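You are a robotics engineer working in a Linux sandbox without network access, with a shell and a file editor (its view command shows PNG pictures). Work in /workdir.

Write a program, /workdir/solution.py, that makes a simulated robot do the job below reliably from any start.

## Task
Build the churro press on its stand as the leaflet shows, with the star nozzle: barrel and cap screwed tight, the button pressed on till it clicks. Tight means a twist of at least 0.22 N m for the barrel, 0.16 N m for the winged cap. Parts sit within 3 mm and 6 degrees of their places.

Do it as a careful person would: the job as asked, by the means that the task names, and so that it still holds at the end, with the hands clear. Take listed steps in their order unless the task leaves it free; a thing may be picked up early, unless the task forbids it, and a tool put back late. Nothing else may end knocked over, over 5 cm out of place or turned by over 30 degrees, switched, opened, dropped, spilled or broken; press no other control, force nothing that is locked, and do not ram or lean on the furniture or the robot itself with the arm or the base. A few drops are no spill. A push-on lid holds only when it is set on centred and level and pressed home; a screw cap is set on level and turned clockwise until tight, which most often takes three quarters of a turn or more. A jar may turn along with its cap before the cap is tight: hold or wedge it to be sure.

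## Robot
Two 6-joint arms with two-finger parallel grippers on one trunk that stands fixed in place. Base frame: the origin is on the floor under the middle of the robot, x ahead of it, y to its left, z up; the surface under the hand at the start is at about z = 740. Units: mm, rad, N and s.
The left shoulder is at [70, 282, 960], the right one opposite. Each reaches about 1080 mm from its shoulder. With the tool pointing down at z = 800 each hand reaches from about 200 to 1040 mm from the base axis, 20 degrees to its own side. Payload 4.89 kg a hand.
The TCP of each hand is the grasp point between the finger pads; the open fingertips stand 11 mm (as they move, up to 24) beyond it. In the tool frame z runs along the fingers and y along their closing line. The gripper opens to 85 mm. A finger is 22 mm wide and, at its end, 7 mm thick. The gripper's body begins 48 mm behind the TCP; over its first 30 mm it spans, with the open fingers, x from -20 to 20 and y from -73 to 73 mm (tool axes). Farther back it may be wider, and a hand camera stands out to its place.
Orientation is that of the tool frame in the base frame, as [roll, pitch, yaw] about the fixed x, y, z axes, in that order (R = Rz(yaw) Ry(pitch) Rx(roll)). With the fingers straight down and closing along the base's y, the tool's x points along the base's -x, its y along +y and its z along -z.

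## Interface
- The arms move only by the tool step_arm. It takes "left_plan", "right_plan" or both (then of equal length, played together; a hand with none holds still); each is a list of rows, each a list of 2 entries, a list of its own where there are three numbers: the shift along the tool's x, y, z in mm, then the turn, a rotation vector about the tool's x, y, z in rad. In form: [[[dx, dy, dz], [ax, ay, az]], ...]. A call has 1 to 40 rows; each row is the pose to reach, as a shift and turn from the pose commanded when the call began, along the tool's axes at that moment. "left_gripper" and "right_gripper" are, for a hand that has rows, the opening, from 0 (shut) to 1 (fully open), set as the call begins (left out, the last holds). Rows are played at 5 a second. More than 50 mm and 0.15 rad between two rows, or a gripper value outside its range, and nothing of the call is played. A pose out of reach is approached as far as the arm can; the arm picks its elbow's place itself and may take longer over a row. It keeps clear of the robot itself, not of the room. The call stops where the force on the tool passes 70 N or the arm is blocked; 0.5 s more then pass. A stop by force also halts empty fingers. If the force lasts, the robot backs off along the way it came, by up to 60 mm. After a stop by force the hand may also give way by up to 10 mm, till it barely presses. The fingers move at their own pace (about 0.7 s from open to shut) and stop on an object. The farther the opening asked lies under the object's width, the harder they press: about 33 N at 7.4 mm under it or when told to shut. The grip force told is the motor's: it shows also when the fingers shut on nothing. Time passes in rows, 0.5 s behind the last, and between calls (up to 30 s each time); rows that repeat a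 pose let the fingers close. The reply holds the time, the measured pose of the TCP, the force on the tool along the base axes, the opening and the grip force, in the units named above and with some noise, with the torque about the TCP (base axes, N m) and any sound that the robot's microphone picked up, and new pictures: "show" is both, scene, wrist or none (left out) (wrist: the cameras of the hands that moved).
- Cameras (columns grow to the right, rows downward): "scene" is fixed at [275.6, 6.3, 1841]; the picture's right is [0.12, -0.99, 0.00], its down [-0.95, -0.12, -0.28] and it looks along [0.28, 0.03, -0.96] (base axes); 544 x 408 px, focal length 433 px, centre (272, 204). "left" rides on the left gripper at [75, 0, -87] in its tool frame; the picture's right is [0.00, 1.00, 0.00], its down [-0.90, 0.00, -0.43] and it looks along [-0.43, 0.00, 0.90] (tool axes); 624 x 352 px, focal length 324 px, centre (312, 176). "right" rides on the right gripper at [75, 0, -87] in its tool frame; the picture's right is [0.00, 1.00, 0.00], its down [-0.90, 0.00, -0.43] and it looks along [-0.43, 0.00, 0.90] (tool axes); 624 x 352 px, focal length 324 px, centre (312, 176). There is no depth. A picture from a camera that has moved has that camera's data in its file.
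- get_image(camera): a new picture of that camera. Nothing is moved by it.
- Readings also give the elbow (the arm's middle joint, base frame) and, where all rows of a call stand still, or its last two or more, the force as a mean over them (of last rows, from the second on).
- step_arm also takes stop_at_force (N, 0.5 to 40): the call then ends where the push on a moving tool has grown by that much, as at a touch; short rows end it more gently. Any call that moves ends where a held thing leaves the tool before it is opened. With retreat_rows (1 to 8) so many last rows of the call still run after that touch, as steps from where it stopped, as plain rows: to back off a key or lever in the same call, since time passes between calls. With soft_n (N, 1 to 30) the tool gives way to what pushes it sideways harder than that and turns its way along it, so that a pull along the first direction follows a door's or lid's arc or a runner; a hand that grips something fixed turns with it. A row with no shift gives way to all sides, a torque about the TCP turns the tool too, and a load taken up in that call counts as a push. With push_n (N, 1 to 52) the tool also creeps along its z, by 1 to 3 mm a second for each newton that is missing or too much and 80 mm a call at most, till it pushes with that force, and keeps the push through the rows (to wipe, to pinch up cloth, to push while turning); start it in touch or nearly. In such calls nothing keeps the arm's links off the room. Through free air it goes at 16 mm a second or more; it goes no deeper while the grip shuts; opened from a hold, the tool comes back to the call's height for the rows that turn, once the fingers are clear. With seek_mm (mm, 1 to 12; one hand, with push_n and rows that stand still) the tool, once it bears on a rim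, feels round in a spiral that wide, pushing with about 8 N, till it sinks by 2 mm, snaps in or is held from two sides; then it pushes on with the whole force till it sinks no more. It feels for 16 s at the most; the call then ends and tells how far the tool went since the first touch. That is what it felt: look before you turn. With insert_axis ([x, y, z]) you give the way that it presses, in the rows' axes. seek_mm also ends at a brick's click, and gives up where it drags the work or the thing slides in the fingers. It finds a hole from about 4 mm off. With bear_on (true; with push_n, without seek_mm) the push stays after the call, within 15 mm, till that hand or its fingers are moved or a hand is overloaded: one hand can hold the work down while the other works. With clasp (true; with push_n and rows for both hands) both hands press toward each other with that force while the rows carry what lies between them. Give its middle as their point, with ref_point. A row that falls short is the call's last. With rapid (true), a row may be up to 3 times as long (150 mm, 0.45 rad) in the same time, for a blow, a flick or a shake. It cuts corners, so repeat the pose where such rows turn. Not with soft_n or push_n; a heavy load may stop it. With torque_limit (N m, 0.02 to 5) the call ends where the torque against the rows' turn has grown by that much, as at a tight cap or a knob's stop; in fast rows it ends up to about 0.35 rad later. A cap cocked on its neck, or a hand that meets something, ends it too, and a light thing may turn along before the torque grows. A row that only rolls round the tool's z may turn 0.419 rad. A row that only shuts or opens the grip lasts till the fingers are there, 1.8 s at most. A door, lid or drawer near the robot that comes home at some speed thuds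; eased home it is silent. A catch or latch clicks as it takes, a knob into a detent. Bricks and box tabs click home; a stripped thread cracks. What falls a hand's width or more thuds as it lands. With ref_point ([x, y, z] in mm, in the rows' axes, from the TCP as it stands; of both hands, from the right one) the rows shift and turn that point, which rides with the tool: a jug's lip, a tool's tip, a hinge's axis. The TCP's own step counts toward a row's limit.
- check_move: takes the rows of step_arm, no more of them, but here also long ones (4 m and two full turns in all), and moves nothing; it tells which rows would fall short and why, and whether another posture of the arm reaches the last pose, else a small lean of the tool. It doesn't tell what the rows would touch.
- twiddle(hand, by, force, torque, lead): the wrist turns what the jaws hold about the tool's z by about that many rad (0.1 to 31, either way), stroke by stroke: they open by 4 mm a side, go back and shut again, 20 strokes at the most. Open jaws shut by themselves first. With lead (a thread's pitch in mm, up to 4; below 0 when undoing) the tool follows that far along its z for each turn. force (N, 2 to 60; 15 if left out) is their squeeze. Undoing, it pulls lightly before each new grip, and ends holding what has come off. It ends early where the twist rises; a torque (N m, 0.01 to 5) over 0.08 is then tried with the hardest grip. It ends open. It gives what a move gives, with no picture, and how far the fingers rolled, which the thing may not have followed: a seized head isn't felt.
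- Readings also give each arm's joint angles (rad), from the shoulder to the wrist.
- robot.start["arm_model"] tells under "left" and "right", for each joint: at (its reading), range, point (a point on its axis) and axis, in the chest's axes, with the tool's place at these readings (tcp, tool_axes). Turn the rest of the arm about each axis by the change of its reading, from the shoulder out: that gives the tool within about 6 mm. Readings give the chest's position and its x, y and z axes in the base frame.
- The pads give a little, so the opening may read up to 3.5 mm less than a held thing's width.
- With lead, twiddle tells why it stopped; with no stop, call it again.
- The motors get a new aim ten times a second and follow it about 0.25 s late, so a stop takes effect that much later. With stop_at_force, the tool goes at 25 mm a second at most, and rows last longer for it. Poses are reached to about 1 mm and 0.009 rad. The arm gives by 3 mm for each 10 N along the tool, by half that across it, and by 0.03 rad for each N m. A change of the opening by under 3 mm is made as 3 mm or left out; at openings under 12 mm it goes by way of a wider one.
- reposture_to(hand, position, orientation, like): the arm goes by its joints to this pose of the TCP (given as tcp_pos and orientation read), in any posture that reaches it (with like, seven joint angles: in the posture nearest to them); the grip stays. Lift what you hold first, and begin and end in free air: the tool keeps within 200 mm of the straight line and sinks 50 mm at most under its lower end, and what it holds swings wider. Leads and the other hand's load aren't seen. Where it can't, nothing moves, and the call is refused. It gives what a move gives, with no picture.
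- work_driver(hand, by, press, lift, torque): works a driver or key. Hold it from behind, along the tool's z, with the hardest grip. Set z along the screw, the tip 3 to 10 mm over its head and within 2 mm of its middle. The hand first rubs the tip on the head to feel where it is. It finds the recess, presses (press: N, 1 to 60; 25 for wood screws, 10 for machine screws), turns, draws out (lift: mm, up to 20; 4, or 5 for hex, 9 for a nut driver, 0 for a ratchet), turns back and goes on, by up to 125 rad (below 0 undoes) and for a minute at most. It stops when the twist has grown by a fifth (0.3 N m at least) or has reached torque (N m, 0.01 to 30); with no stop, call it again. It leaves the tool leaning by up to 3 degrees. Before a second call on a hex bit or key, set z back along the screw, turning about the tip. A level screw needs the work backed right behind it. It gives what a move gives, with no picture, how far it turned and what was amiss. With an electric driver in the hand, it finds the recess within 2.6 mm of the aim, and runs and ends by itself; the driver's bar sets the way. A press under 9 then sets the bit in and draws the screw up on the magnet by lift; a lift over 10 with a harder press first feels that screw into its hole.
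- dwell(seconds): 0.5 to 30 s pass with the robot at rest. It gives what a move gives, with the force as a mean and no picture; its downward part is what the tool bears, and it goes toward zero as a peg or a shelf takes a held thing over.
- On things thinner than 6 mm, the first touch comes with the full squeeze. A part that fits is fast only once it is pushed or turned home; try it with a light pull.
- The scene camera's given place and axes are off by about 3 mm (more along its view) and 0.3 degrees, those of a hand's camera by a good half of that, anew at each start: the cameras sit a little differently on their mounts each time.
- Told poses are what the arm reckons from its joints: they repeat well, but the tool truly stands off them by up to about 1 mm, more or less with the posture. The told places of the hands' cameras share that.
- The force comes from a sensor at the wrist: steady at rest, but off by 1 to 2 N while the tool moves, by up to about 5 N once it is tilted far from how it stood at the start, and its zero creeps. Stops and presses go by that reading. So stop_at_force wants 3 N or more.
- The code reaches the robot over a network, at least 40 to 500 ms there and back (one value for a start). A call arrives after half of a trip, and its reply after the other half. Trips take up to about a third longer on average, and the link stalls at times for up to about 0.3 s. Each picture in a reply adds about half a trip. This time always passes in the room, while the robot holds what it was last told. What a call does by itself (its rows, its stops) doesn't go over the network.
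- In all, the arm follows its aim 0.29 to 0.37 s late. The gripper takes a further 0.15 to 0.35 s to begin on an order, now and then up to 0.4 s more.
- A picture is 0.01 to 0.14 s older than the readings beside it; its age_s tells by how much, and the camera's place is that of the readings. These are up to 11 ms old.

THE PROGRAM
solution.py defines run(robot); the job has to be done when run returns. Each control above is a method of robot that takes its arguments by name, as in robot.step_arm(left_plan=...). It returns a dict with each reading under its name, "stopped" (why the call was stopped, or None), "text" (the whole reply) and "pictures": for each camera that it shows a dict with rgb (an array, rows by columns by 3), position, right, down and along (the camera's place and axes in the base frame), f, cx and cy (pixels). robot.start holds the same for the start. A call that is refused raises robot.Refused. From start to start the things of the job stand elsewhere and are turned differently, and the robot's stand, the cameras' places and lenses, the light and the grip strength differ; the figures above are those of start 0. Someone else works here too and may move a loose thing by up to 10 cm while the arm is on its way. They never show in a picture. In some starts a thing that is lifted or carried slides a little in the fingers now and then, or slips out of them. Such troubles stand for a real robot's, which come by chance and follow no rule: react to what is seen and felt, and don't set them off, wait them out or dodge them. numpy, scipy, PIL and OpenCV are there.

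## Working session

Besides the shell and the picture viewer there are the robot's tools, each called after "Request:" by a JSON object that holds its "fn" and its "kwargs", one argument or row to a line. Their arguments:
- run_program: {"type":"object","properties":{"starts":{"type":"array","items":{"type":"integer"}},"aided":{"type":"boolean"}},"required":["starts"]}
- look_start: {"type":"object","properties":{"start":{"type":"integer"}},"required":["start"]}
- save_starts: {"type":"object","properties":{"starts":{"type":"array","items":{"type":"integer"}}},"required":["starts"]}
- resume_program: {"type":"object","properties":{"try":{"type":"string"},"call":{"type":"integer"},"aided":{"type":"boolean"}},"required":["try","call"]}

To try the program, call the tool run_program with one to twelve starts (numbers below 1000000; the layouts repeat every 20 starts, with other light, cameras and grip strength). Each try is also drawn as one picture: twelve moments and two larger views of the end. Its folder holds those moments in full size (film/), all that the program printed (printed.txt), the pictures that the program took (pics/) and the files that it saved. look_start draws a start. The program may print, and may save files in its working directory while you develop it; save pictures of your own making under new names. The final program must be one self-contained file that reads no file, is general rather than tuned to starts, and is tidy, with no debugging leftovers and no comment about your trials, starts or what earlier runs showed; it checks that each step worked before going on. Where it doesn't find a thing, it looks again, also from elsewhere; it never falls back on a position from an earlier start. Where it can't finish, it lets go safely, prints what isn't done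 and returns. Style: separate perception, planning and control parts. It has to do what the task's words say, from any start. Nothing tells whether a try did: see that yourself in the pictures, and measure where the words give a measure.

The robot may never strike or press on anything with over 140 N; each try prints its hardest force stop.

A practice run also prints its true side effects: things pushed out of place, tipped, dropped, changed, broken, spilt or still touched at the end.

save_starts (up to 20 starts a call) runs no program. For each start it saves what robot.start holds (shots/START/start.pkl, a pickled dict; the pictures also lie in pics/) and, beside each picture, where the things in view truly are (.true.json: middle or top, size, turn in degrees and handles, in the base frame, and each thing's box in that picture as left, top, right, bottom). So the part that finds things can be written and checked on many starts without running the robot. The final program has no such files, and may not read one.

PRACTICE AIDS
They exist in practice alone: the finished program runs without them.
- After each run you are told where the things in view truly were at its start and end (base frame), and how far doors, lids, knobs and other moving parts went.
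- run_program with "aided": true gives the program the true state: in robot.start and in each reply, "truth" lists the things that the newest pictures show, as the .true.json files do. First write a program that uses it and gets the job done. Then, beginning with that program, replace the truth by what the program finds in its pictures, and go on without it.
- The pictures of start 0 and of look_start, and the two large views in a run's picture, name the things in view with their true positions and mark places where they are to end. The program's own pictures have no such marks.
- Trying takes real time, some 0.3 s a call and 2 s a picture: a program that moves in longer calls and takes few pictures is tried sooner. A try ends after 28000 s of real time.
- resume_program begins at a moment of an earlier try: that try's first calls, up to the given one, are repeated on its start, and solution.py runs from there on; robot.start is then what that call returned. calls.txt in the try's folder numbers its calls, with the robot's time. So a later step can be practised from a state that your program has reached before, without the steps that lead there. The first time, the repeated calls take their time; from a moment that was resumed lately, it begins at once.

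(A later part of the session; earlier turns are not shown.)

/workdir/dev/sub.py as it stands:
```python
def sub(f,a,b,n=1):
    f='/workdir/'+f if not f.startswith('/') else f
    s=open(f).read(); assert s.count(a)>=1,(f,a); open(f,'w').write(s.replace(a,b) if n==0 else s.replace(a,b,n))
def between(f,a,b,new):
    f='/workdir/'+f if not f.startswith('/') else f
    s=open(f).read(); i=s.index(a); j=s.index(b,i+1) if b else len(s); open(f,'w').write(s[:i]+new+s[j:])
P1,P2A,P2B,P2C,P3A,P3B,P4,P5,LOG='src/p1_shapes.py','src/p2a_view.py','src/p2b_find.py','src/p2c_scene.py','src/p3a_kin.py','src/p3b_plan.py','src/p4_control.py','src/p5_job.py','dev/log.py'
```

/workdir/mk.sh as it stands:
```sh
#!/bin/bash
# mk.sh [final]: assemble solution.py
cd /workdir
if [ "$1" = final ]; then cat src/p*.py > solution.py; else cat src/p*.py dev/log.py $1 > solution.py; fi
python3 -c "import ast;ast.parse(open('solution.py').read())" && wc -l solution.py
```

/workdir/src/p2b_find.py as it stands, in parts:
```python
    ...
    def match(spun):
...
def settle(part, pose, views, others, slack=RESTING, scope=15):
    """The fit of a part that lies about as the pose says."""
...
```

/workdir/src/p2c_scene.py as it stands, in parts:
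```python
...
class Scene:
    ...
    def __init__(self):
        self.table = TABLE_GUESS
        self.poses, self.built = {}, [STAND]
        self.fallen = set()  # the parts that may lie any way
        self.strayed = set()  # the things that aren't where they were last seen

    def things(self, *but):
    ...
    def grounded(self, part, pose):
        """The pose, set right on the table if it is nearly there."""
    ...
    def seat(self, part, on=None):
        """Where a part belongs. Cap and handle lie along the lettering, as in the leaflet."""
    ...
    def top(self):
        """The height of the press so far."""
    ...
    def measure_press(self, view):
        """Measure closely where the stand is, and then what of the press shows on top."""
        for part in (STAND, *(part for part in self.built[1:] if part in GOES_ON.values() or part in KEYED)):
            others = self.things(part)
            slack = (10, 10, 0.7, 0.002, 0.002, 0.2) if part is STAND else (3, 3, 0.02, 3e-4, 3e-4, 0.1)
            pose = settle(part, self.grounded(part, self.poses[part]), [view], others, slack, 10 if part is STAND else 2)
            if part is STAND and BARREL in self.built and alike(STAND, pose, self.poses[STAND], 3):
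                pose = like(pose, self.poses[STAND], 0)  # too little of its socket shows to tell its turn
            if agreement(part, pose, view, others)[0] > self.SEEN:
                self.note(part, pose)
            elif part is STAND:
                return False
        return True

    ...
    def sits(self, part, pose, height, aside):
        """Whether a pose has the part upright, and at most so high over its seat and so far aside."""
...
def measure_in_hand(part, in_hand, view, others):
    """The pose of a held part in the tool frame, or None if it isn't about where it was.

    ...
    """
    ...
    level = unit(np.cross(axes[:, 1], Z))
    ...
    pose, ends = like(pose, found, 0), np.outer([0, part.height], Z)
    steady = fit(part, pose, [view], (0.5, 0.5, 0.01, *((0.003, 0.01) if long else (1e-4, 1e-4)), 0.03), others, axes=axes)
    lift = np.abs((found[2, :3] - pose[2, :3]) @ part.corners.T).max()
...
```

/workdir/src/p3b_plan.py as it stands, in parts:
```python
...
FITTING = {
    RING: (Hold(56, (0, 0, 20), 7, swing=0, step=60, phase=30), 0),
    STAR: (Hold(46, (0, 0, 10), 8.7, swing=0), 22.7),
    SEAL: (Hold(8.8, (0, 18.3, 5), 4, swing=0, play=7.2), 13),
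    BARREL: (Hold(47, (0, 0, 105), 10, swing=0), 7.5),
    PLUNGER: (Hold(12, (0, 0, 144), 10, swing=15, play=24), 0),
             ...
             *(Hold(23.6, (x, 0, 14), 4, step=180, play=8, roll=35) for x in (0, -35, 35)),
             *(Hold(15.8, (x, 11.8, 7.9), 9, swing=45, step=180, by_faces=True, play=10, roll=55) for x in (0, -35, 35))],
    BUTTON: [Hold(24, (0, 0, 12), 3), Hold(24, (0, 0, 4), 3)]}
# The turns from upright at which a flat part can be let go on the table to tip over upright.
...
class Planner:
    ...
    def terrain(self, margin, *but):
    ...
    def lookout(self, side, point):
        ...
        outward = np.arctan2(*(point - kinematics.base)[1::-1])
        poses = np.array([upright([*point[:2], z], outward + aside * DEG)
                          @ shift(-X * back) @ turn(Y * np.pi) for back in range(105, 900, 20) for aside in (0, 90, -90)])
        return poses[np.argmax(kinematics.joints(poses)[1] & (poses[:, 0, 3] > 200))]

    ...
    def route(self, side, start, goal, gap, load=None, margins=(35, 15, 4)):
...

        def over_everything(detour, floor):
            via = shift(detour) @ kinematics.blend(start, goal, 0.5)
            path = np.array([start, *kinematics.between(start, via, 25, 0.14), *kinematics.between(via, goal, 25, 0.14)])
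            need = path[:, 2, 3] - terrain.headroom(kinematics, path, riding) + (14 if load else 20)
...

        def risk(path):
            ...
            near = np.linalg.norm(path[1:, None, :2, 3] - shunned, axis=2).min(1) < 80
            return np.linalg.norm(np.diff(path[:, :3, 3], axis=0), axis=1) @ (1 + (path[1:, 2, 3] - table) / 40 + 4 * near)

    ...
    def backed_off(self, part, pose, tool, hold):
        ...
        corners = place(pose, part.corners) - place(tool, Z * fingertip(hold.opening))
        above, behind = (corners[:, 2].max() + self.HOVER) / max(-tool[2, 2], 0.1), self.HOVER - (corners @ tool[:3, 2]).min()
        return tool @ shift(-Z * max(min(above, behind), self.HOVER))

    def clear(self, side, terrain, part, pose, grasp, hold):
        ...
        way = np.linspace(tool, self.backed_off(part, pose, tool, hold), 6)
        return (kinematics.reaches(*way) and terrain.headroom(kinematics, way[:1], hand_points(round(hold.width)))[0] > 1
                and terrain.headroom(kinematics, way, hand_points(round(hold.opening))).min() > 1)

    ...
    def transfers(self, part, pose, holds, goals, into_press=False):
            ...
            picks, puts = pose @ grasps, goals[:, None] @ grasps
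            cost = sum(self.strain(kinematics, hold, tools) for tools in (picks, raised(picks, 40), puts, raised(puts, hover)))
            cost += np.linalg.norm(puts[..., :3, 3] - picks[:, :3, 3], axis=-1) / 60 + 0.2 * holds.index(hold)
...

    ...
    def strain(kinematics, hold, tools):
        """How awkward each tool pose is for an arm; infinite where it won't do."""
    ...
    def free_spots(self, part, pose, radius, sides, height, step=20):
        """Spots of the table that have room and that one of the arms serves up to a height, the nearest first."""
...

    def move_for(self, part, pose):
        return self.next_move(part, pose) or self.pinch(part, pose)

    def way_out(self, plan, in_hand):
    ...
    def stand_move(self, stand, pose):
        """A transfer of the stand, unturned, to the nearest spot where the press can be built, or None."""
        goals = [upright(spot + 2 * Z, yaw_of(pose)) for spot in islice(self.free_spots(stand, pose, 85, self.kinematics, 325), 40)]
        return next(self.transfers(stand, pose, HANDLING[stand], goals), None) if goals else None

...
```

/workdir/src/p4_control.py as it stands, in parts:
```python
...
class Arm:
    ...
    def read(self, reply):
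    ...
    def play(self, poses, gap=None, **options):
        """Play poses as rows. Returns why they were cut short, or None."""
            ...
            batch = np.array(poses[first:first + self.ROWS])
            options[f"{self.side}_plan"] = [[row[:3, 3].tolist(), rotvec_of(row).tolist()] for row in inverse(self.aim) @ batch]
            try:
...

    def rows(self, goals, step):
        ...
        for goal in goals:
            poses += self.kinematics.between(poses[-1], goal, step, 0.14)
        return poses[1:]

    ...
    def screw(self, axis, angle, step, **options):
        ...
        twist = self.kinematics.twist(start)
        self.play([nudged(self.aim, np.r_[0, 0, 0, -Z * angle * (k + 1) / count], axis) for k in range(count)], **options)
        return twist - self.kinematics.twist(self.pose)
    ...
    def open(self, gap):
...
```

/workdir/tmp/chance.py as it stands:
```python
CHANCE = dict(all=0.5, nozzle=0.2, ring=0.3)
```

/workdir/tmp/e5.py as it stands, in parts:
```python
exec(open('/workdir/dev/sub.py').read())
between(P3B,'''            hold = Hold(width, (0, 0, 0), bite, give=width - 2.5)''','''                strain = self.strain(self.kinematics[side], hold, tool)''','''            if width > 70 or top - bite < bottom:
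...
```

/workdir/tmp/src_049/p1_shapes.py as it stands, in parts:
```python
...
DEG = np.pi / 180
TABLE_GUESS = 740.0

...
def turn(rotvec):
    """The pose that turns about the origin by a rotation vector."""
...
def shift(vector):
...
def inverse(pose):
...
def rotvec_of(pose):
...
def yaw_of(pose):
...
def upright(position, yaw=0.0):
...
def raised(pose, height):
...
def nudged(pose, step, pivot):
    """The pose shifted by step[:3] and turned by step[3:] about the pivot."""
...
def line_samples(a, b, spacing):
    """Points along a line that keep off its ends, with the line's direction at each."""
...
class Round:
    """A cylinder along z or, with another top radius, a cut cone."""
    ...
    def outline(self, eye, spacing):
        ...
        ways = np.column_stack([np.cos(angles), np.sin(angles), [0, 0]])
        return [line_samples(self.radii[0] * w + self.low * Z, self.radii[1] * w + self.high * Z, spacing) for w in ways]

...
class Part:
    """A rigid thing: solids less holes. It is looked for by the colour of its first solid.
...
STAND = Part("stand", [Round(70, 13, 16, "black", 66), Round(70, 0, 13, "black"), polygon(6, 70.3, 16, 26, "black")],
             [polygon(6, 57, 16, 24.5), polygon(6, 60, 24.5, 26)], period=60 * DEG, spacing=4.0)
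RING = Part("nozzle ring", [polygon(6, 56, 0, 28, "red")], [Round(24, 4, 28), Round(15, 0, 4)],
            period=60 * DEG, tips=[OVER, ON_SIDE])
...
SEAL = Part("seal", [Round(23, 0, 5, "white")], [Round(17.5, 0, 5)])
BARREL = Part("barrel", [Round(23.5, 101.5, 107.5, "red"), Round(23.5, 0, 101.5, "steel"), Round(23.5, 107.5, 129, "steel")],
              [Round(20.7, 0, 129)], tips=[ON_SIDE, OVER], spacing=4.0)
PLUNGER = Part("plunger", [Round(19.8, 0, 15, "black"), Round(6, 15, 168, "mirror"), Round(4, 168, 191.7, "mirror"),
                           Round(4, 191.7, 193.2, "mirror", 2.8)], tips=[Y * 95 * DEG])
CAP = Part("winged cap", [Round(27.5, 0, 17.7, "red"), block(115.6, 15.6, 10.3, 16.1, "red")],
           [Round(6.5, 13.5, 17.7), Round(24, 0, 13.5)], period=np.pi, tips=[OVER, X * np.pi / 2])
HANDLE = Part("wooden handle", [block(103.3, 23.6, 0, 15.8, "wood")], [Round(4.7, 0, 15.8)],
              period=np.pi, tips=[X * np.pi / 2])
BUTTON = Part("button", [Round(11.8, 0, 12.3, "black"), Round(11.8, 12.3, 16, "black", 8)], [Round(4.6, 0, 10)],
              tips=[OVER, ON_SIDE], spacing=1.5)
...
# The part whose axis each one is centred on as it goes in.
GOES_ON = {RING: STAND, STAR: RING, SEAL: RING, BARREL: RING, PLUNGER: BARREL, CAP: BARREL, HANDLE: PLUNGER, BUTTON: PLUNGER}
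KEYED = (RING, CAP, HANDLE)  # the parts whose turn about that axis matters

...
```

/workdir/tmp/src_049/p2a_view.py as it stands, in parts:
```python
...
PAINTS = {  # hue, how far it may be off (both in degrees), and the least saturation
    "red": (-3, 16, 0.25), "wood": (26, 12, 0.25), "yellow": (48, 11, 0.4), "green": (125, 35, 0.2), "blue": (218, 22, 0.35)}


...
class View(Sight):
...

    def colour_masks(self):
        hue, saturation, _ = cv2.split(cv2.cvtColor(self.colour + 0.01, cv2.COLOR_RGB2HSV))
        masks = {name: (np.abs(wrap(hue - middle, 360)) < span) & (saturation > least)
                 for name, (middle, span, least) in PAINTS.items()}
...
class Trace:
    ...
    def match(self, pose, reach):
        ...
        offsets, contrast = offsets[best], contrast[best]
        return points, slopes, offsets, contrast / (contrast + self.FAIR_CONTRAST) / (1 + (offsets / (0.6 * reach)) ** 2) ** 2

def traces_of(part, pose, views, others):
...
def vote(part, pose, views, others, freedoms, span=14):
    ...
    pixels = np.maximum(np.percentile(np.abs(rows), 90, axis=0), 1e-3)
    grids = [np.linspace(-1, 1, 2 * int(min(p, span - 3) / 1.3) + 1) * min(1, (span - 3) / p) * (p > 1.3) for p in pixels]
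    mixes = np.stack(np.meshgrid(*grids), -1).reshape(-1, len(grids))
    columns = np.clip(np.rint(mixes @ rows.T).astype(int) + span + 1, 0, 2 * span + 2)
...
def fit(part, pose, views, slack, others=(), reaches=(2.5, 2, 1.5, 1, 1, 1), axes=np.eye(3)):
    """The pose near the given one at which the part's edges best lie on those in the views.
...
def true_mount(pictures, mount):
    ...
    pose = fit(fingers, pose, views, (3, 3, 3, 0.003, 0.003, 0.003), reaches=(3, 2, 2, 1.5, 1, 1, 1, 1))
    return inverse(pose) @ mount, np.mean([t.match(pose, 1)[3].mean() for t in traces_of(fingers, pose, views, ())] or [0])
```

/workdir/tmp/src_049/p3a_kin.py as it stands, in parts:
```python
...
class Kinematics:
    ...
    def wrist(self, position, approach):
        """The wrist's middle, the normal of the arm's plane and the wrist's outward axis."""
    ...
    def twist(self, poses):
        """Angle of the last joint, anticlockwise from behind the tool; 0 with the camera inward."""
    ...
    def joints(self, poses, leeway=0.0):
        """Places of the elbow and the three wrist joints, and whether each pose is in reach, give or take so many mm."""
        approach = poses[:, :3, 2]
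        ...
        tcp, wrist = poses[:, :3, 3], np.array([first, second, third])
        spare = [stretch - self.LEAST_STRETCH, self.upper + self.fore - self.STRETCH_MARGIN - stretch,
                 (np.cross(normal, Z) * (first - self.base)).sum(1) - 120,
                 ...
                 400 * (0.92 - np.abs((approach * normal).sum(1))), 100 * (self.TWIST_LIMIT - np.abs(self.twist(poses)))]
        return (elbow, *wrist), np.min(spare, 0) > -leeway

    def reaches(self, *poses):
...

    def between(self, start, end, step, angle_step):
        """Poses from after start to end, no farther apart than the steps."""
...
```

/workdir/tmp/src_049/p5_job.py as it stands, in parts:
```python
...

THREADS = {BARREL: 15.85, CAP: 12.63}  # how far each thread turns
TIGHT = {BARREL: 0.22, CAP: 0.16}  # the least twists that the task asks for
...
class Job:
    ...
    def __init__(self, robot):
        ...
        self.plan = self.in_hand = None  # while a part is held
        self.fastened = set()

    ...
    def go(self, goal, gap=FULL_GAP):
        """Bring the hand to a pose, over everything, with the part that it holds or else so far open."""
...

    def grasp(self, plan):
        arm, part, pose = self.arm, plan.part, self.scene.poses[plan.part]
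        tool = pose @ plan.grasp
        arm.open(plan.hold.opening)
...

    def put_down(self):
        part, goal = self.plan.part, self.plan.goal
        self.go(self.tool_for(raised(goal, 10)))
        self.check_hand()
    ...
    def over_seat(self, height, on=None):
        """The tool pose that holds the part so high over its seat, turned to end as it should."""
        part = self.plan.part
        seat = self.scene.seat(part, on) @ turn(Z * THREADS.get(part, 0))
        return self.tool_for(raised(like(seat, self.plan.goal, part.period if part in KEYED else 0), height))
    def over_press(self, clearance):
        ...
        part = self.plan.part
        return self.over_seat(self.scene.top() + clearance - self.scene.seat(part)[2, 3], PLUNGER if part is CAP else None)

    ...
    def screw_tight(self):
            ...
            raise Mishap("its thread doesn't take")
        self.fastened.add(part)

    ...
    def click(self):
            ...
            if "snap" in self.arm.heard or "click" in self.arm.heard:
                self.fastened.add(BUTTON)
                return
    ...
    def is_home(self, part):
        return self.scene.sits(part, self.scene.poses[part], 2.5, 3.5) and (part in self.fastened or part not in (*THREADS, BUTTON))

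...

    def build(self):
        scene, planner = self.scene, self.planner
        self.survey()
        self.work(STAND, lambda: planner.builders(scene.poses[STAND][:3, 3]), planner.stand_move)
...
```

```bash
cd /workdir; cp -r src tmp/src_052; cat > tmp/e6.py <<'E'
exec(open('/workdir/dev/sub.py').read())
sub(P1,'''        return [line_samples(self.radii[0] * w + self.low * Z, self.radii[1] * w + self.high * Z, spacing) for w in ways]''',
'''        return [line_samples(self.radii[0] * way + self.low * Z, self.radii[1] * way + self.high * Z, spacing)
                for way in ways]''')
sub(P1,'''BARREL = Part("barrel", [Round(23.5, 101.5, 107.5, "red"), Round(23.5, 0, 101.5, "steel"), Round(23.5, 107.5, 129, "steel")],
''','''BARREL = Part("barrel",
              [Round(23.5, 101.5, 107.5, "red"), Round(23.5, 0, 101.5, "steel"), Round(23.5, 107.5, 129, "steel")],
''')
sub(P1,'''BARREL: RING, PLUNGER: BARREL, CAP: BARREL, HANDLE''','''BARREL: RING,
           PLUNGER: BARREL, CAP: BARREL, HANDLE''')
sub(P2A,'''"yellow": (48, 11, 0.4), "green"''','''"yellow": (48, 11, 0.4),
    "green"''')
sub(P2A,'''        return points, slopes, offsets, contrast / (contrast + self.FAIR_CONTRAST) / (1 + (offsets / (0.6 * reach)) ** 2) ** 2''',
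'''        weights = contrast / (contrast + self.FAIR_CONTRAST) / (1 + (offsets / (0.6 * reach)) ** 2) ** 2
        return points, slopes, offsets, weights''')
sub(P2A,'''min(1, (span - 3) / p) * (p > 1.3) for p in pixels]''','''min(1, (span - 3) / p) * (p > 1.3)
             for p in pixels]''')
sub(P2A,'''    return inverse(pose) @ mount, np.mean([t.match(pose, 1)[3].mean() for t in traces_of(fingers, pose, views, ())] or [0])''',
'''    matches = [trace.match(pose, 1)[3].mean() for trace in traces_of(fingers, pose, views, ())]
    return inverse(pose) @ mount, np.mean(matches or [0])''')
sub(P2A,'''    def colour_masks(self):
''','''    def colour_masks(self):
        """For each colour that the models name, the pixels that could have it."""
''')
sub(P2C,'''            others = self.things(part)
            slack = (10, 10, 0.7, 0.002, 0.002, 0.2) if part is STAND else (3, 3, 0.02, 3e-4, 3e-4, 0.1)
            pose = settle(part, self.grounded(part, self.poses[part]), [view], others, slack, 10 if part is STAND else 2)
''','''            others, scope = self.things(part), 10 if part is STAND else 2
            slack = (10, 10, 0.7, 0.002, 0.002, 0.2) if part is STAND else (3, 3, 0.02, 3e-4, 3e-4, 0.1)
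            pose = settle(part, self.grounded(part, self.poses[part]), [view], others, slack, scope)
''')
sub(P2C,'''    steady = fit(part, pose, [view], (0.5, 0.5, 0.01, *((0.003, 0.01) if long else (1e-4, 1e-4)), 0.03), others, axes=axes)''',
'''    tilting = (0.003, 0.01) if long else (1e-4, 1e-4)
    steady = fit(part, pose, [view], (0.5, 0.5, 0.01, *tilting, 0.03), others, axes=axes)''')
sub(P3A,'''and whether each pose is in reach, give or take so many mm."""''','''and whether each pose is in reach, with a leeway in mm."""''')
between(P3A,'''        spare = [stretch''','''        return (elbow''','''        widest = np.maximum(self.SIDEWAYS, np.abs(tcp[:, 1]) + abs(self.side_offset) + 2)
        spare = [stretch - self.LEAST_STRETCH,
                 self.upper + self.fore - self.STRETCH_MARGIN - stretch,
                 (np.cross(normal, Z) * (first - self.base)).sum(1) - 120,  # ahead of the shoulder
                 np.linalg.norm(np.array([*wrist, tcp])[..., :2] - self.neighbour, axis=2).min(0) - self.KEEP_OFF,
                 widest - np.abs(wrist[..., 1]).max(0),
                 400 * (0.92 - np.abs((approach * normal).sum(1))),  # off the wrist's singular posture
                 100 * (self.TWIST_LIMIT - np.abs(self.twist(poses)))]
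''')
sub(P3B,'''by_faces=True, play=10, roll=55) for x in (0, -35, 35))],''','''by_faces=True, play=10, roll=55)
               for x in (0, -35, 35))],''')
between(P3B,'''        poses = np.array([upright([*point[:2], z]''','''        return poses[np.argmax''','''        poses = np.array([upright([*point[:2], z], outward + aside * DEG) @ shift(-X * back) @ turn(Y * np.pi)
                          for back in range(105, 900, 20) for aside in (0, 90, -90)])
''')
sub(P3B,'''            path = np.array([start, *kinematics.between(start, via, 25, 0.14), *kinematics.between(via, goal, 25, 0.14)])''',
'''            path = np.array([start, *kinematics.between(start, via, 25), *kinematics.between(via, goal, 25)])''')
sub(P3A,'''def between(self, start, end, step, angle_step):''','''def between(self, start, end, step, angle_step=0.14):''')
sub(P4,'''between(poses[-1], goal, step, 0.14)''','''between(poses[-1], goal, step)''')
sub(P3B,'''            return np.linalg.norm(np.diff(path[:, :3, 3], axis=0), axis=1) @ (1 + (path[1:, 2, 3] - table) / 40 + 4 * near)''',
'''            lengths = np.linalg.norm(np.diff(path[:, :3, 3], axis=0), axis=1)
            return lengths @ (1 + (path[1:, 2, 3] - table) / 40 + 4 * near)''')
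sub(P3B,'''        above, behind = (corners[:, 2].max() + self.HOVER) / max(-tool[2, 2], 0.1), self.HOVER - (corners @ tool[:3, 2]).min()''',
'''        above = (corners[:, 2].max() + self.HOVER) / max(-tool[2, 2], 0.1)
        behind = self.HOVER - (corners @ tool[:3, 2]).min()''')
sub(P3B,'''        return (kinematics.reaches(*way) and terrain.headroom''','''        return (kinematics.reaches(*way)
                and terrain.headroom''')
sub(P3B,'''            cost = sum(self.strain(kinematics, hold, tools) for tools in (picks, raised(picks, 40), puts, raised(puts, hover)))''',
'''            stages = picks, raised(picks, 40), puts, raised(puts, hover)
            cost = sum(self.strain(kinematics, hold, tools) for tools in stages)''')
sub(P3B,'''        goals = [upright(spot + 2 * Z, yaw_of(pose)) for spot in islice(self.free_spots(stand, pose, 85, self.kinematics, 325), 40)]''',
'''        spots = islice(self.free_spots(stand, pose, 85, self.kinematics, 325), 40)
        goals = [upright(spot + 2 * Z, yaw_of(pose)) for spot in spots]''')
sub(P3B,'''    def move_for(self, part, pose):
''','''    def move_for(self, part, pose):
        """The transfer that is to be made next with a part, or None."""
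''')
sub(P3B,'''        def over_everything(detour, floor):
''','''        def over_everything(detour, floor):
            """The path by way of a detour, as high as the things under it and the floor demand."""
''')
sub(P4,'''            options[f"{self.side}_plan"] = [[row[:3, 3].tolist(), rotvec_of(row).tolist()] for row in inverse(self.aim) @ batch]''',
'''            rows = inverse(self.aim) @ batch
            options[f"{self.side}_plan"] = [[row[:3, 3].tolist(), rotvec_of(row).tolist()] for row in rows]''')
sub(P4,'''        self.play([nudged(self.aim, np.r_[0, 0, 0, -Z * angle * (k + 1) / count], axis) for k in range(count)], **options)''',
'''        turns = [np.r_[0, 0, 0, -Z * angle * (k + 1) / count] for k in range(count)]
        self.play([nudged(self.aim, one, axis) for one in turns], **options)''')
sub(P5,'''        return self.over_seat(self.scene.top() + clearance - self.scene.seat(part)[2, 3], PLUNGER if part is CAP else None)''',
'''        height = self.scene.top() + clearance - self.scene.seat(part)[2, 3]
        return self.over_seat(height, PLUNGER if part is CAP else None)''')
sub(P5,'''        part = self.plan.part
        return part in (*THREADS, BUTTON) and self.scene.sits(part, self.arm.pose @ self.in_hand, FITTING[part][1] + 2.5, 2.3)''',
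'''        part, pose = self.plan.part, self.arm.pose @ self.in_hand
        return part in FASTENED and self.scene.sits(part, pose, FITTING[part][1] + 2.5, 2.3)''')
sub(P5,'''        return self.scene.sits(part, self.scene.poses[part], 2.5, 3.5) and (part in self.fastened or part not in (*THREADS, BUTTON))''',
'''        """Whether a part was last seen on its seat, and has been fastened if it needs that."""
        return self.scene.sits(part, self.scene.poses[part], 2.5, 3.5) and part not in self.loose''')
sub(P5,'''        self.fastened = set()''','''        self.loose = set(FASTENED)''')
sub(P5,'''        self.fastened.add(part)''','''        self.loose.discard(part)''')
sub(P5,'''self.fastened.add(BUTTON)''','''self.loose.discard(BUTTON)''')
sub(P5,'''THREADS = {BARREL''','''FASTENED = (BARREL, CAP, BUTTON)  # the parts that are screwed or clicked on
THREADS = {BARREL''')
sub(P5,'''    def grasp(self, plan):
''','''    def grasp(self, plan):
        """Close on the part, lift it a little and see how it lies in the fingers."""
''')
sub(P5,'''    def put_down(self):
''','''    def put_down(self):
        """Set the held part on the table where the plan ends, and let go."""
''')
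sub(P5,'''    def build(self):
''','''    def build(self):
        """Bring the stand within reach if it isn't, and fit the parts in the leaflet's order."""
''')
sub(P1,'TABLE_GUESS = 740.0','TABLE = 740.0  # the height of the work surface')
sub(P2C,'TABLE_GUESS','TABLE')
E
python3 tmp/e6.py; grep -rn "TABLE_GUESS\|fastened" src dev tmp/chance.py | cut -c1-150; awk 'length>120{print FILENAME":"FNR": "$0}' src/p*.py; ./mk.sh
```

```text
src/p5_job.py:320:        """Whether a part was last seen on its seat, and has been fastened if it needs that."""
2025 solution.py
```

Request:
{"fn": "run_program", "kwargs": {
  "starts": [120,121,122,123,124,125,126,127,128,129,130,131],
  "aided": true
}}

```text
start 120: the program ran to its end; ended at 886 s after 385 calls; force stops 0; side effects: none; picture: runs/053_start120/film.png
truly, at the start (base frame, mm): churro press stand middle [457.0, 86.0, 753.0], turned -74.0 degrees; nozzle ring middle [615.0, 151.0, 754.0], turned 43.0 degrees; star nozzle middle [799.0, 263.0, 745.0], turned -174.0 degrees; white seal middle [594.0, 417.0, 754.0], turned -84.0 degrees; plunger middle [781.0, -221.0, 837.0], turned -64.0 degrees; wooden handle middle [694.0, 170.0, 748.0], turned 80.0 degrees; barrel middle [814.0, -47.0, 764.0], turned -142.0 degrees; winged cap middle [607.0, -256.0, 749.0], turned -64.0 degrees; black button middle [653.0, 61.0, 748.0], turned 1.0 degrees; round nozzle middle [670.0, 310.0, 745.0], turned -90.0 degrees; square nozzle middle [750.0, 355.0, 745.0], turned -90.0 degrees; seal rest middle [594.0, 417.0, 746.0], turned -84.0 degrees; leaflet middle [954.0, 301.0, 873.0], turned -87.0 degrees
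truly, at the end (base frame, mm): churro press stand middle [457.0, 86.0, 753.0], turned -74.0 degrees; nozzle ring middle [457.0, 86.0, 770.0], turned 44.0 degrees; plunger middle [457.0, 86.0, 872.0], turned -27.0 degrees; wooden handle middle [458.0, 86.0, 951.0], turned 106.0 degrees; barrel middle [457.0, 86.0, 840.0], turned -122.0 degrees; winged cap middle [457.0, 86.0, 902.0], turned -70.0 degrees; black button middle [457.0, 86.0, 967.0], turned -9.0 degrees; seal rest middle [595.0, 417.0, 746.0], turned -84.0 degrees
seal: it slipped out of the fingers
barrel: it doesn't lie still
barrel: it slipped out of the fingers
wooden handle: it slipped out of the fingers
[385 p77 t886] END built 9 cpu 71

start 121: the program ran to its end; ended at 736 s after 334 calls; force stops 0; side effects: none; picture: runs/053_start121/film.png
truly, at the start (base frame, mm): churro press stand middle [507.0, 129.0, 753.0], turned 154.0 degrees; nozzle ring middle [693.0, -63.0, 754.0], turned 78.0 degrees; star nozzle middle [669.0, 109.0, 745.0], turned -66.0 degrees; white seal middle [602.0, 294.0, 754.0], turned -55.0 degrees; plunger middle [463.0, -238.0, 837.0], turned 65.0 degrees; wooden handle middle [533.0, -401.0, 748.0], turned -175.0 degrees; barrel middle [585.0, -213.0, 764.0], turned -64.0 degrees; winged cap middle [446.0, -43.0, 749.0], turned 101.0 degrees; black button middle [607.0, -7.0, 748.0], turned -82.0 degrees; seal rest middle [602.0, 294.0, 746.0], turned -55.0 degrees; round nozzle middle [670.0, 210.0, 745.0], turned -90.0 degrees; square nozzle middle [750.0, 255.0, 745.0], turned -90.0 degrees
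truly, at the end (base frame, mm): churro press stand middle [507.0, 129.0, 753.0], turned 154.0 degrees; nozzle ring middle [507.0, 129.0, 770.0], turned 92.0 degrees; star nozzle middle [507.0, 129.0, 765.0], turned -74.0 degrees; white seal middle [506.0, 130.0, 772.0], turned -87.0 degrees; wooden handle middle [507.0, 128.0, 951.0], turned 153.0 degrees; barrel middle [507.0, 129.0, 840.0], turned -9.0 degrees; winged cap middle [507.0, 129.0, 902.0], turned 154.0 degrees; black button middle [507.0, 128.0, 967.0], turned -71.0 degrees
[334 p60 t736] END built 9 cpu 43

start 122: the program ran to its end; ended at 741 s after 333 calls; force stops 0; side effects: none; picture: runs/053_start122/film.png
truly, at the start (base frame, mm): churro press stand middle [491.0, 169.0, 753.0], turned -101.0 degrees; nozzle ring middle [727.0, 77.0, 754.0], turned 65.0 degrees; star nozzle middle [662.0, 215.0, 745.0], turned -18.0 degrees; white seal middle [588.0, 453.0, 754.0], turned -119.0 degrees; plunger middle [752.0, -66.0, 837.0], turned 3.0 degrees; wooden handle middle [584.0, -237.0, 748.0], turned -32.0 degrees; barrel middle [450.0, -74.0, 764.0], turned 121.0 degrees; winged cap middle [647.0, -50.0, 749.0], turned -49.0 degrees; black button middle [475.0, -222.0, 748.0], turned 176.0 degrees; round nozzle middle [670.0, 310.0, 745.0], turned -90.0 degrees; square nozzle middle [750.0, 355.0, 745.0], turned -90.0 degrees; seal rest middle [588.0, 453.0, 746.0], turned -119.0 degrees; leaflet middle [950.0, 331.0, 873.0], turned -88.0 degrees
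truly, at the end (base frame, mm): churro press stand middle [491.0, 169.0, 753.0], turned -101.0 degrees; nozzle ring middle [491.0, 169.0, 770.0], turned 77.0 degrees; star nozzle middle [491.0, 169.0, 765.0], turned -29.0 degrees; white seal middle [490.0, 170.0, 772.0], turned -161.0 degrees; wooden handle middle [492.0, 169.0, 951.0], turned 78.0 degrees; barrel middle [491.0, 169.0, 840.0], turned 79.0 degrees; winged cap middle [491.0, 169.0, 902.0], turned 79.0 degrees; black button middle [491.0, 169.0, 967.0], turned -151.0 degrees; seal rest middle [587.0, 453.0, 746.0], turned -119.0 degrees
[333 p62 t741] END built 9 cpu 48

start 123: the program ran to its end; ended at 732 s after 357 calls; force stops 0; side effects: none; picture: runs/053_start123/film.png
truly, at the start (base frame, mm): churro press stand middle [700.0, 70.0, 753.0], turned -90.0 degrees; nozzle ring middle [804.0, 205.0, 754.0], turned -152.0 degrees; star nozzle middle [506.0, 114.0, 745.0], turned -64.0 degrees; white seal middle [518.0, 349.0, 754.0], turned -130.0 degrees; plunger middle [637.0, -200.0, 837.0], turned 65.0 degrees; wooden handle middle [854.0, -17.0, 748.0], turned 86.0 degrees; barrel middle [556.0, -45.0, 764.0], turned 67.0 degrees; winged cap middle [674.0, -91.0, 749.0], turned 87.0 degrees; black button middle [592.0, -340.0, 748.0], turned 134.0 degrees; round nozzle middle [720.0, 260.0, 745.0], turned -90.0 degrees; seal rest middle [518.0, 349.0, 746.0], turned -130.0 degrees; square nozzle middle [800.0, 305.0, 745.0], turned -90.0 degrees
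truly, at the end (base frame, mm): churro press stand middle [700.0, 70.0, 753.0], turned -90.0 degrees; nozzle ring middle [700.0, 70.0, 770.0], turned -152.0 degrees; star nozzle middle [700.0, 69.0, 765.0], turned -65.0 degrees; white seal middle [701.0, 70.0, 772.0], turned -171.0 degrees; wooden handle middle [701.0, 70.0, 951.0], turned 89.0 degrees; barrel middle [700.0, 70.0, 840.0], turned 28.0 degrees; winged cap middle [700.0, 70.0, 902.0], turned 91.0 degrees; black button middle [700.0, 70.0, 967.0], turned 170.0 degrees; seal rest middle [518.0, 348.0, 746.0], turned -130.0 degrees
[357 p60 t732] END built 9 cpu 46

start 124: the program ran to its end; ended at 867 s after 356 calls; force stops 0; side effects: none; picture: runs/053_start124/film.png
truly, at the start (base frame, mm): churro press stand middle [834.0, 42.0, 753.0], turned -22.0 degrees; nozzle ring middle [543.0, 258.0, 754.0], turned -80.0 degrees; star nozzle middle [650.0, 232.0, 745.0], turned -80.0 degrees; white seal middle [680.0, 423.0, 754.0], turned -122.0 degrees; plunger middle [648.0, 129.0, 837.0], turned -106.0 degrees; wooden handle middle [726.0, -193.0, 748.0], turned -103.0 degrees; barrel middle [569.0, -195.0, 764.0], turned 105.0 degrees; winged cap middle [547.0, 25.0, 749.0], turned -21.0 degrees; black button middle [490.0, 164.0, 748.0], turned 112.0 degrees; round nozzle middle [670.0, 310.0, 745.0], turned -90.0 degrees; square nozzle middle [750.0, 355.0, 745.0], turned -90.0 degrees; seal rest middle [680.0, 423.0, 746.0], turned -122.0 degrees; leaflet middle [930.0, 418.0, 873.0], turned -82.0 degrees
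truly, at the end (base frame, mm): churro press stand middle [815.0, 62.0, 753.0], turned -22.0 degrees; nozzle ring middle [815.0, 62.0, 770.0], turned -84.0 degrees; wooden handle middle [816.0, 62.0, 951.0], turned -22.0 degrees; barrel middle [815.0, 62.0, 840.0], turned 68.0 degrees; winged cap middle [815.0, 62.0, 902.0], turned -21.0 degrees; black button middle [815.0, 62.0, 967.0], turned 114.0 degrees
[356 p64 t867] END built 9 cpu 50

start 125: the program ran to its end; ended at 684 s after 351 calls; force stops 0; side effects: none; picture: runs/053_start125/film.png
truly, at the start (base frame, mm): churro press stand middle [650.0, 19.0, 753.0], turned -89.0 degrees; nozzle ring middle [581.0, 162.0, 754.0], turned 77.0 degrees; star nozzle middle [416.0, 122.0, 745.0], turned 123.0 degrees; white seal middle [617.0, 265.0, 754.0], turned -76.0 degrees; plunger middle [601.0, -144.0, 837.0], turned 142.0 degrees; wooden handle middle [436.0, -187.0, 748.0], turned -7.0 degrees; barrel middle [497.0, -79.0, 764.0], turned 124.0 degrees; winged cap middle [807.0, -73.0, 749.0], turned 47.0 degrees; black button middle [544.0, -250.0, 748.0], turned 47.0 degrees; seal rest middle [617.0, 265.0, 746.0], turned -76.0 degrees; round nozzle middle [720.0, 210.0, 745.0], turned -90.0 degrees; square nozzle middle [800.0, 255.0, 745.0], turned -90.0 degrees
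truly, at the end (base frame, mm): churro press stand middle [650.0, 19.0, 753.0], turned -89.0 degrees; nozzle ring middle [650.0, 19.0, 770.0], turned 89.0 degrees; star nozzle middle [650.0, 18.0, 765.0], turned 118.0 degrees; white seal middle [649.0, 20.0, 772.0], turned -107.0 degrees; plunger middle [650.0, 19.0, 872.0], turned 147.0 degrees; wooden handle middle [650.0, 19.0, 951.0], turned 91.0 degrees; barrel middle [650.0, 19.0, 840.0], turned 63.0 degrees; winged cap middle [650.0, 19.0, 902.0], turned 94.0 degrees; black button middle [650.0, 19.0, 967.0], turned 61.0 degrees
[351 p60 t684] END built 9 cpu 42

start 126: the program ran to its end; ended at 778 s after 359 calls; force stops 0; side effects: none; picture: runs/053_start126/film.png
truly, at the start (base frame, mm): churro press stand middle [725.0, 102.0, 753.0], turned -99.0 degrees; nozzle ring middle [590.0, 258.0, 754.0], turned -143.0 degrees; star nozzle middle [523.0, 379.0, 745.0], turned -95.0 degrees; white seal middle [627.0, 392.0, 754.0], turned -122.0 degrees; plunger middle [641.0, -25.0, 837.0], turned 132.0 degrees; wooden handle middle [878.0, -70.0, 748.0], turned 2.0 degrees; barrel middle [758.0, -267.0, 764.0], turned -22.0 degrees; winged cap middle [897.0, 48.0, 749.0], turned 9.0 degrees; black button middle [577.0, -6.0, 748.0], turned 115.0 degrees; round nozzle middle [720.0, 310.0, 745.0], turned -90.0 degrees; seal rest middle [627.0, 392.0, 746.0], turned -122.0 degrees; square nozzle middle [800.0, 355.0, 745.0], turned -90.0 degrees
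truly, at the end (base frame, mm): churro press stand middle [725.0, 102.0, 753.0], turned -99.0 degrees; nozzle ring middle [725.0, 102.0, 770.0], turned -161.0 degrees; plunger middle [725.0, 102.0, 872.0], turned 148.0 degrees; wooden handle middle [725.0, 102.0, 951.0], turned 81.0 degrees; barrel middle [725.0, 102.0, 840.0], turned -8.0 degrees; winged cap middle [725.0, 102.0, 902.0], turned 83.0 degrees; black button middle [725.0, 102.0, 967.0], turned 113.0 degrees
nozzle ring: it slipped out of the fingers
[359 p64 t778] END built 9 cpu 49

start 127: the program ran to its end; ended at 1148 s after 447 calls; force stops 0; side effects: churro lid is still touched; picture: runs/053_start127/film.png
truly, at the start (base frame, mm): churro press stand middle [698.0, 120.0, 753.0], turned 176.0 degrees; nozzle ring middle [368.0, 263.0, 754.0], turned 96.0 degrees; star nozzle middle [575.0, 238.0, 745.0], turned -73.0 degrees; white seal middle [546.0, 368.0, 754.0], turned -121.0 degrees; plunger middle [567.0, -26.0, 837.0], turned 73.0 degrees; wooden handle middle [516.0, 84.0, 748.0], turned -49.0 degrees; barrel middle [416.0, -242.0, 764.0], turned -153.0 degrees; winged cap middle [736.0, -99.0, 749.0], turned 139.0 degrees; black button middle [484.0, -71.0, 748.0], turned 101.0 degrees; seal rest middle [546.0, 368.0, 746.0], turned -121.0 degrees; round nozzle middle [670.0, 310.0, 745.0], turned -90.0 degrees; square nozzle middle [750.0, 355.0, 745.0], turned -90.0 degrees
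truly, at the end (base frame, mm): churro press stand middle [698.0, 120.0, 753.0], turned 176.0 degrees; nozzle ring middle [698.0, 120.0, 770.0], turned 54.0 degrees; plunger middle [698.0, 121.0, 872.0], turned 87.0 degrees; wooden handle middle [516.0, 84.0, 748.0], turned -49.0 degrees; barrel middle [698.0, 120.0, 840.0], turned -161.0 degrees; winged cap middle [656.0, -39.0, 799.0], turned 7.0 degrees; black button middle [484.0, -71.0, 748.0], turned 101.0 degrees; round nozzle middle [670.0, 310.0, 745.0], turned -90.0 degrees; seal rest middle [546.0, 368.0, 746.0], turned -121.0 degrees; square nozzle middle [750.0, 355.0, 745.0], turned -90.0 degrees
't get where it was sent: stopped in row 4 (right hand): the arm was blocked (forearm 
winged cap: the arm didn't get where it was sent: stopped in row 4 (right hand): the arm was blocked (forearm 
[447 p114 t1148] END built 6 cpu 146 RuntimeError: often short

start 128: the program ran to its end; ended at 848 s after 369 calls; force stops 0; side effects: none; picture: runs/053_start128/film.png
truly, at the start (base frame, mm): churro press stand middle [613.0, 5.0, 753.0], turned 149.0 degrees; nozzle ring middle [790.0, 39.0, 754.0], turned 171.0 degrees; star nozzle middle [610.0, 161.0, 745.0], turned -142.0 degrees; white seal middle [697.0, 321.0, 754.0], turned -112.0 degrees; plunger middle [777.0, -346.0, 837.0], turned -132.0 degrees; wooden handle middle [424.0, -90.0, 748.0], turned -43.0 degrees; barrel middle [533.0, -342.0, 764.0], turned 179.0 degrees; winged cap middle [746.0, -230.0, 749.0], turned 65.0 degrees; black button middle [660.0, -361.0, 748.0], turned 179.0 degrees; round nozzle middle [720.0, 160.0, 745.0], turned -90.0 degrees; square nozzle middle [800.0, 205.0, 745.0],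 turned -90.0 degrees; seal rest middle [697.0, 321.0, 746.0], turned -112.0 degrees
truly, at the end (base frame, mm): churro press stand middle [613.0, 5.0, 753.0], turned 149.0 degrees; nozzle ring middle [613.0, 5.0, 770.0], turned 148.0 degrees; star nozzle middle [612.0, 5.0, 765.0], turned -154.0 degrees; white seal middle [613.0, 7.0, 772.0], turned -155.0 degrees; wooden handle middle [613.0, 5.0, 951.0], turned -30.0 degrees; barrel middle [613.0, 5.0, 840.0], turned -109.0 degrees; winged cap middle [613.0, 5.0, 902.0], turned -30.0 degrees; black button middle [613.0, 6.0, 967.0], turned -151.0 degrees
barrel: the fingers met something on their way in
wooden handle: it slipped out of the fingers
[369 p66 t848] END built 9 cpu 50

start 129: the program ran to its end; ended at 913 s after 420 calls; force stops 0; side effects: none; picture: runs/053_start129/film.png
truly, at the start (base frame, mm): churro press stand middle [849.0, -36.0, 753.0], turned -106.0 degrees; nozzle ring middle [570.0, 215.0, 754.0], turned -7.0 degrees; star nozzle middle [528.0, 409.0, 745.0], turned 84.0 degrees; white seal middle [625.0, 358.0, 754.0], turned -60.0 degrees; plunger middle [732.0, -251.0, 837.0], turned 50.0 degrees; wooden handle middle [442.0, -70.0, 748.0], turned 38.0 degrees; barrel middle [759.0, 118.0, 764.0], turned -155.0 degrees; winged cap middle [576.0, -380.0, 749.0], turned 71.0 degrees; black button middle [690.0, -53.0, 748.0], turned 99.0 degrees; seal rest middle [625.0, 358.0, 746.0], turned -60.0 degrees; square nozzle middle [800.0, 255.0, 745.0], turned -90.0 degrees; round nozzle middle [720.0, 210.0, 745.0], turned -90.0 degrees; leaflet middle [1018.0, 340.0, 873.0], turned -94.0 degrees
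truly, at the end (base frame, mm): churro press stand middle [811.0, -55.0, 753.0], turned -106.0 degrees; nozzle ring middle [811.0, -55.0, 770.0], turned -48.0 degrees; wooden handle middle [811.0, -54.0, 951.0], turned 74.0 degrees; barrel middle [811.0, -55.0, 840.0], turned -153.0 degrees; winged cap middle [811.0, -55.0, 902.0], turned 75.0 degrees; black button middle [811.0, -55.0, 967.0], turned 92.0 degrees
star nozzle: it slipped out of the fingers
seal: it slipped out of the fingers
barrel: the arm didn't get where it was sent: it fell short
winged cap: it slipped out of the fingers
[420 p83 t913] END built 9 cpu 79

start 130: the program ran to its end; ended at 832 s after 334 calls; force stops 0; side effects: none; picture: runs/053_start130/film.png
truly, at the start (base frame, mm): churro press stand middle [563.0, 26.0, 753.0], turned -19.0 degrees; nozzle ring middle [709.0, 118.0, 754.0], turned 28.0 degrees; star nozzle middle [762.0, -18.0, 745.0], turned 140.0 degrees; white seal middle [542.0, 189.0, 754.0], turned -58.0 degrees; plunger middle [843.0, -201.0, 837.0], turned -28.0 degrees; wooden handle middle [468.0, -125.0, 748.0], turned -31.0 degrees; barrel middle [671.0, -333.0, 764.0], turned -126.0 degrees; winged cap middle [673.0, -143.0, 749.0], turned 100.0 degrees; black button middle [504.0, -292.0, 748.0], turned -57.0 degrees; seal rest middle [542.0, 189.0, 746.0], turned -58.0 degrees; round nozzle middle [670.0, 210.0, 745.0], turned -90.0 degrees; square nozzle middle [750.0, 255.0, 745.0], turned -90.0 degrees
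truly, at the end (base frame, mm): churro press stand middle [563.0, 26.0, 753.0], turned -20.0 degrees; nozzle ring middle [563.0, 26.0, 770.0], turned 39.0 degrees; star nozzle middle [564.0, 27.0, 765.0], turned 141.0 degrees; white seal middle [563.0, 28.0, 772.0], turned -90.0 degrees; wooden handle middle [564.0, 27.0, 951.0], turned -20.0 degrees; barrel middle [563.0, 26.0, 840.0], turned -80.0 degrees; winged cap middle [563.0, 26.0, 902.0], turned 161.0 degrees; black button middle [563.0, 27.0, 967.0], turned -21.0 degrees
[334 p61 t832] END built 9 cpu 45

start 131: the program ran to its end; ended at 793 s after 351 calls; force stops 0; side effects: none; picture: runs/053_start131/film.png
truly, at the start (base frame, mm): churro press stand middle [897.0, 11.0, 753.0], turned 4.0 degrees; nozzle ring middle [776.0, 462.0, 754.0], turned -134.0 degrees; star nozzle middle [664.0, 126.0, 745.0], turned -119.0 degrees; white seal middle [600.0, 300.0, 754.0], turned -116.0 degrees; plunger middle [756.0, 110.0, 837.0], turned -101.0 degrees; wooden handle middle [569.0, -283.0, 748.0], turned -90.0 degrees; barrel middle [561.0, 58.0, 764.0], turned 98.0 degrees; winged cap middle [696.0, -115.0, 749.0], turned 19.0 degrees; black button middle [835.0, -166.0, 748.0], turned 7.0 degrees; seal rest middle [600.0, 300.0, 746.0], turned -116.0 degrees; round nozzle middle [720.0, 260.0, 745.0], turned -90.0 degrees; square nozzle middle [800.0, 305.0, 745.0], turned -90.0 degrees; leaflet middle [955.0, 365.0, 873.0], turned -95.0 degrees
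truly, at the end (base frame, mm): churro press stand middle [779.0, -9.0, 753.0], turned 4.0 degrees; nozzle ring middle [779.0, -9.0, 770.0], turned -178.0 degrees; plunger middle [779.0, -9.0, 872.0], turned -111.0 degrees; wooden handle middle [779.0, -10.0, 951.0], turned 3.0 degrees; barrel middle [779.0, -9.0, 840.0], turned 66.0 degrees; winged cap middle [779.0, -9.0, 902.0], turned 5.0 degrees; black button middle [779.0, -9.0, 967.0], turned 16.0 degrees
[351 p64 t793] END built 9 cpu 52
```

```bash
cd /workdir; grep -A70 "== winged" runs/053_start127/log.txt | cut -c1-330 | grep -v "^Traceback\|^  File\|^    " | head -75
```

```text
[361 p95 t876] == winged cap
[361 p95 t876]  plan ('right', True, 'lean0/0', 'tilt0>0', array([696.6, 120.4, 905.1])) 0.1s
[366 p96 t890]  find winged cap True 0.50 err[ 0.5  1.4 -0.2] tilt0/0 0.6s
[366 p96 t890]  plan ('right', True, 'lean0/0', 'tilt0>0', array([696.6, 120.4, 905.1])) 0.1s
[368 p97 t897]  find winged cap True 0.46 err[ 0.3  0.2 -0.1] tilt0/0 0.6s
[372 p97 t907]  shut 54.8 33.8
[374 p98 t909]  hand 0.40 d [-0.   0.1  0. ] [ 0.  -0.  -0.2] err[0.8 0.2 0.4] tilt0/0
[375 p98 t914]   ! stopped in row 14 (right hand): the held thing left the tool  
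winged cap: it slipped out of the fingers
[379 p99 t923]  find winged cap False -1.00  4.1s
[381 p100 t933]  find winged cap False -1.00  0.2s
[383 p101 t937]  find winged cap False -1.00  3.9s
[385 p102 t946]  find winged cap True 0.57 err[-0.2  1.   0.2] tilt159/160 3.4s
[385 p102 t946]  plan ('right', False, 'lean21/0', 'tilt159>180', array([758.8, -43. , 761.7])) 3.9s
[387 p103 t958]  find winged cap True 0.47 err[ 0.2  1.  -0.1] tilt159/160 3.6s
[387 p103 t958]  plan ('right', False, 'lean21/0', 'tilt159>180', array([759.2, -43. , 761.7])) 2.8s
[389 p104 t970]  find winged cap True 0.42 err[-0.   0.3 -0.5] tilt159/160 3.4s
[393 p104 t982]  shut 54.8 33.8
[395 p105 t985]  hand 0.28 d [ 0.1 -0.   0. ] [-0.   0.   0.1] err[-0.2  0.4 -0.4] tilt159/160
[397 p106 t990]  hand 0.27 d [0. 0. 0.] [ 0.  -0.  -0.5] err[ 0.3 -0.3 -0.3] tilt180/178
[399 p106 t993]  touch True z758.2 [-0.1  0.4  0.9]
[401 p106 t997]  plan ('right', False, 'lean0/0', 'tilt180>180', array([609.4, -43.1, 761.7])) 18.6s
[404 p107 t1023]  find winged cap True 0.50 err[ 0.4  1.1 -0.1] tilt180/180 0.4s
[404 p107 t1023]  plan ('right', False, 'lean0/0', 'tilt180>180', array([609.4, -41.9, 761.7])) 19.7s
[406 p108 t1049]  find winged cap True 0.44 err[ 0.5  0.1 -0.3] tilt180/180 0.4s
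[410 p108 t1058]  shut 54.8 33.4
[412 p109 t1060]  hand 0.34 d [ 0.1 -0.   0. ] [-0.  -0.   0.1] err[ 0.4 -0.1 -0.3] tilt180/180
[414 p110 t1065]  hand 0.36 d [-0. -0.  0.] [-0. -0.  0.] err[ 0.8 -0.2  0. ] tilt180/180
[416 p110 t1068]  touch True z757.5 [-0.1  0.2  0.5]
[418 p110 t1072]  plan ('left', False, 'lean60/60', 'tilt180>60', array([609.6, -84.5, 788.9])) 1.2s
[424 p111 t1090]  find winged cap True 0.53 err[-1.1  0.1 -0.1] tilt180/180 0.4s
[424 p111 t1090]  plan ('right', False, 'lean60/66', 'tilt180>60', array([650.5, -43.8, 788.9])) 1.6s
[429 p112 t1107]  find winged cap True 0.32 err[ 0.1 -0.3 -0.4] tilt180/180 0.4s
[433 p112 t1118]  shut 54.3 33.6
[435 p113 t1120]  hand SLID 0.45 d [-0.1 -0.1 -0. ] [ 0.3  0.  -0.2] err[ 0.1 -0.3  0.1] tilt180/180
[437 p114 t1126]  hand SLID 0.40 d [ 3.9 -0.   1.9] [ 2.2  3.6 -1.9] err[ 1.  -0.1  0.5] tilt63/64
[438 p114 t1129]   ! stopped in row 1 (right hand): the arm was blocked (forearm on something outside)  
[439 p114 t1130] SHORT right goal [644.5 -54.9 805.3] [ 68.  65. -33.] twist -18.0 at [643.4 -51.6 807.6] q [ 10.6  54.7   0.  116.2 232.7  60.   13.4] elbow [400.0, -349.9, 1205.8] | hardest press of base, trunk or arm so far: 32 N / stops so far: 1
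winged cap: the arm didn't get where it was sent: stopped in row 1 (right hand): the arm was blocked (forearm on something outside); the commanded pose is now the measured one
[440 p114 t1133]   ! stopped in row 4 (right hand): the arm was blocked (forearm on something outside)  
[441 p114 t1134] SHORT right goal [644.5 -54.9 810.3] [ 68.  65. -33.] twist -18.0 at [643.1 -51.9 807.5] q [ 10.5  54.7   0.  116.2 232.6  59.8  13.1] elbow [400.0, -349.9, 1205.9] | hardest press of base, trunk or arm so far: 32 N / stops so far: 2
winged cap: the arm didn't get where it was sent: stopped in row 4 (right hand): the arm was blocked (forearm on something outside); the commanded pose is now the measured one
[442 p114 t1137]   ! stopped in row 4 (right hand): the arm was blocked (forearm on something outside)  
[443 p114 t1139] SHORT right goal [644.5 -54.9 810.3] [ 68.  65. -33.] twist -18.0 at [643.4 -51.8 808. ] q [ 10.6  54.7   0.  116.2 232.7  60.2  13.4] elbow [399.0, -348.9, 1206.0] | hardest press of base, trunk or arm so far: 32 N / stops so far: 3
winged cap: the arm didn't get where it was sent: stopped in row 4 (right hand): the arm was blocked (forearm on something outside); the commanded pose is now the measured one
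[444 p114 t1142]   ! stopped in row 4 (right hand): the arm was blocked (forearm on something outside)  
[445 p114 t1143] SHORT right goal [644.5 -54.9 810.3] [ 68.  65. -33.] twist -18.0 at [643.5 -52.  808. ] q [ 10.6  54.7   0.  116.2 232.7  60.2  13.3] elbow [399.0, -349.0, 1206.1] | hardest press of base, trunk or arm so far: 32 N / stops so far: 4
winged cap: the arm didn't get where it was sent: stopped in row 4 (right hand): the arm was blocked (forearm on something outside); the commanded pose is now the measured one
[446 p114 t1146]   ! stopped in row 4 (right hand): the arm was blocked (forearm on something outside)  
[447 p114 t1148] SHORT right goal [643.5 -73.2 810.3] [ 68.  65. -33.] twist -17.0 at [643.5 -51.9 807.8] q [ 10.6  54.8   0.  116.2 233.1  60.1  13.4] elbow [400.1, -349.1, 1205.0] | hardest press of base, trunk or arm so far: 32 N / stops so far: 5
<run_path>.Mishap: the arm didn't get where it was sent: stopped in row 4 (right hand): the arm was blocked (forearm on something outside); the commanded pose is now the measured one

During handling of the above exception, another exception occurred:
```

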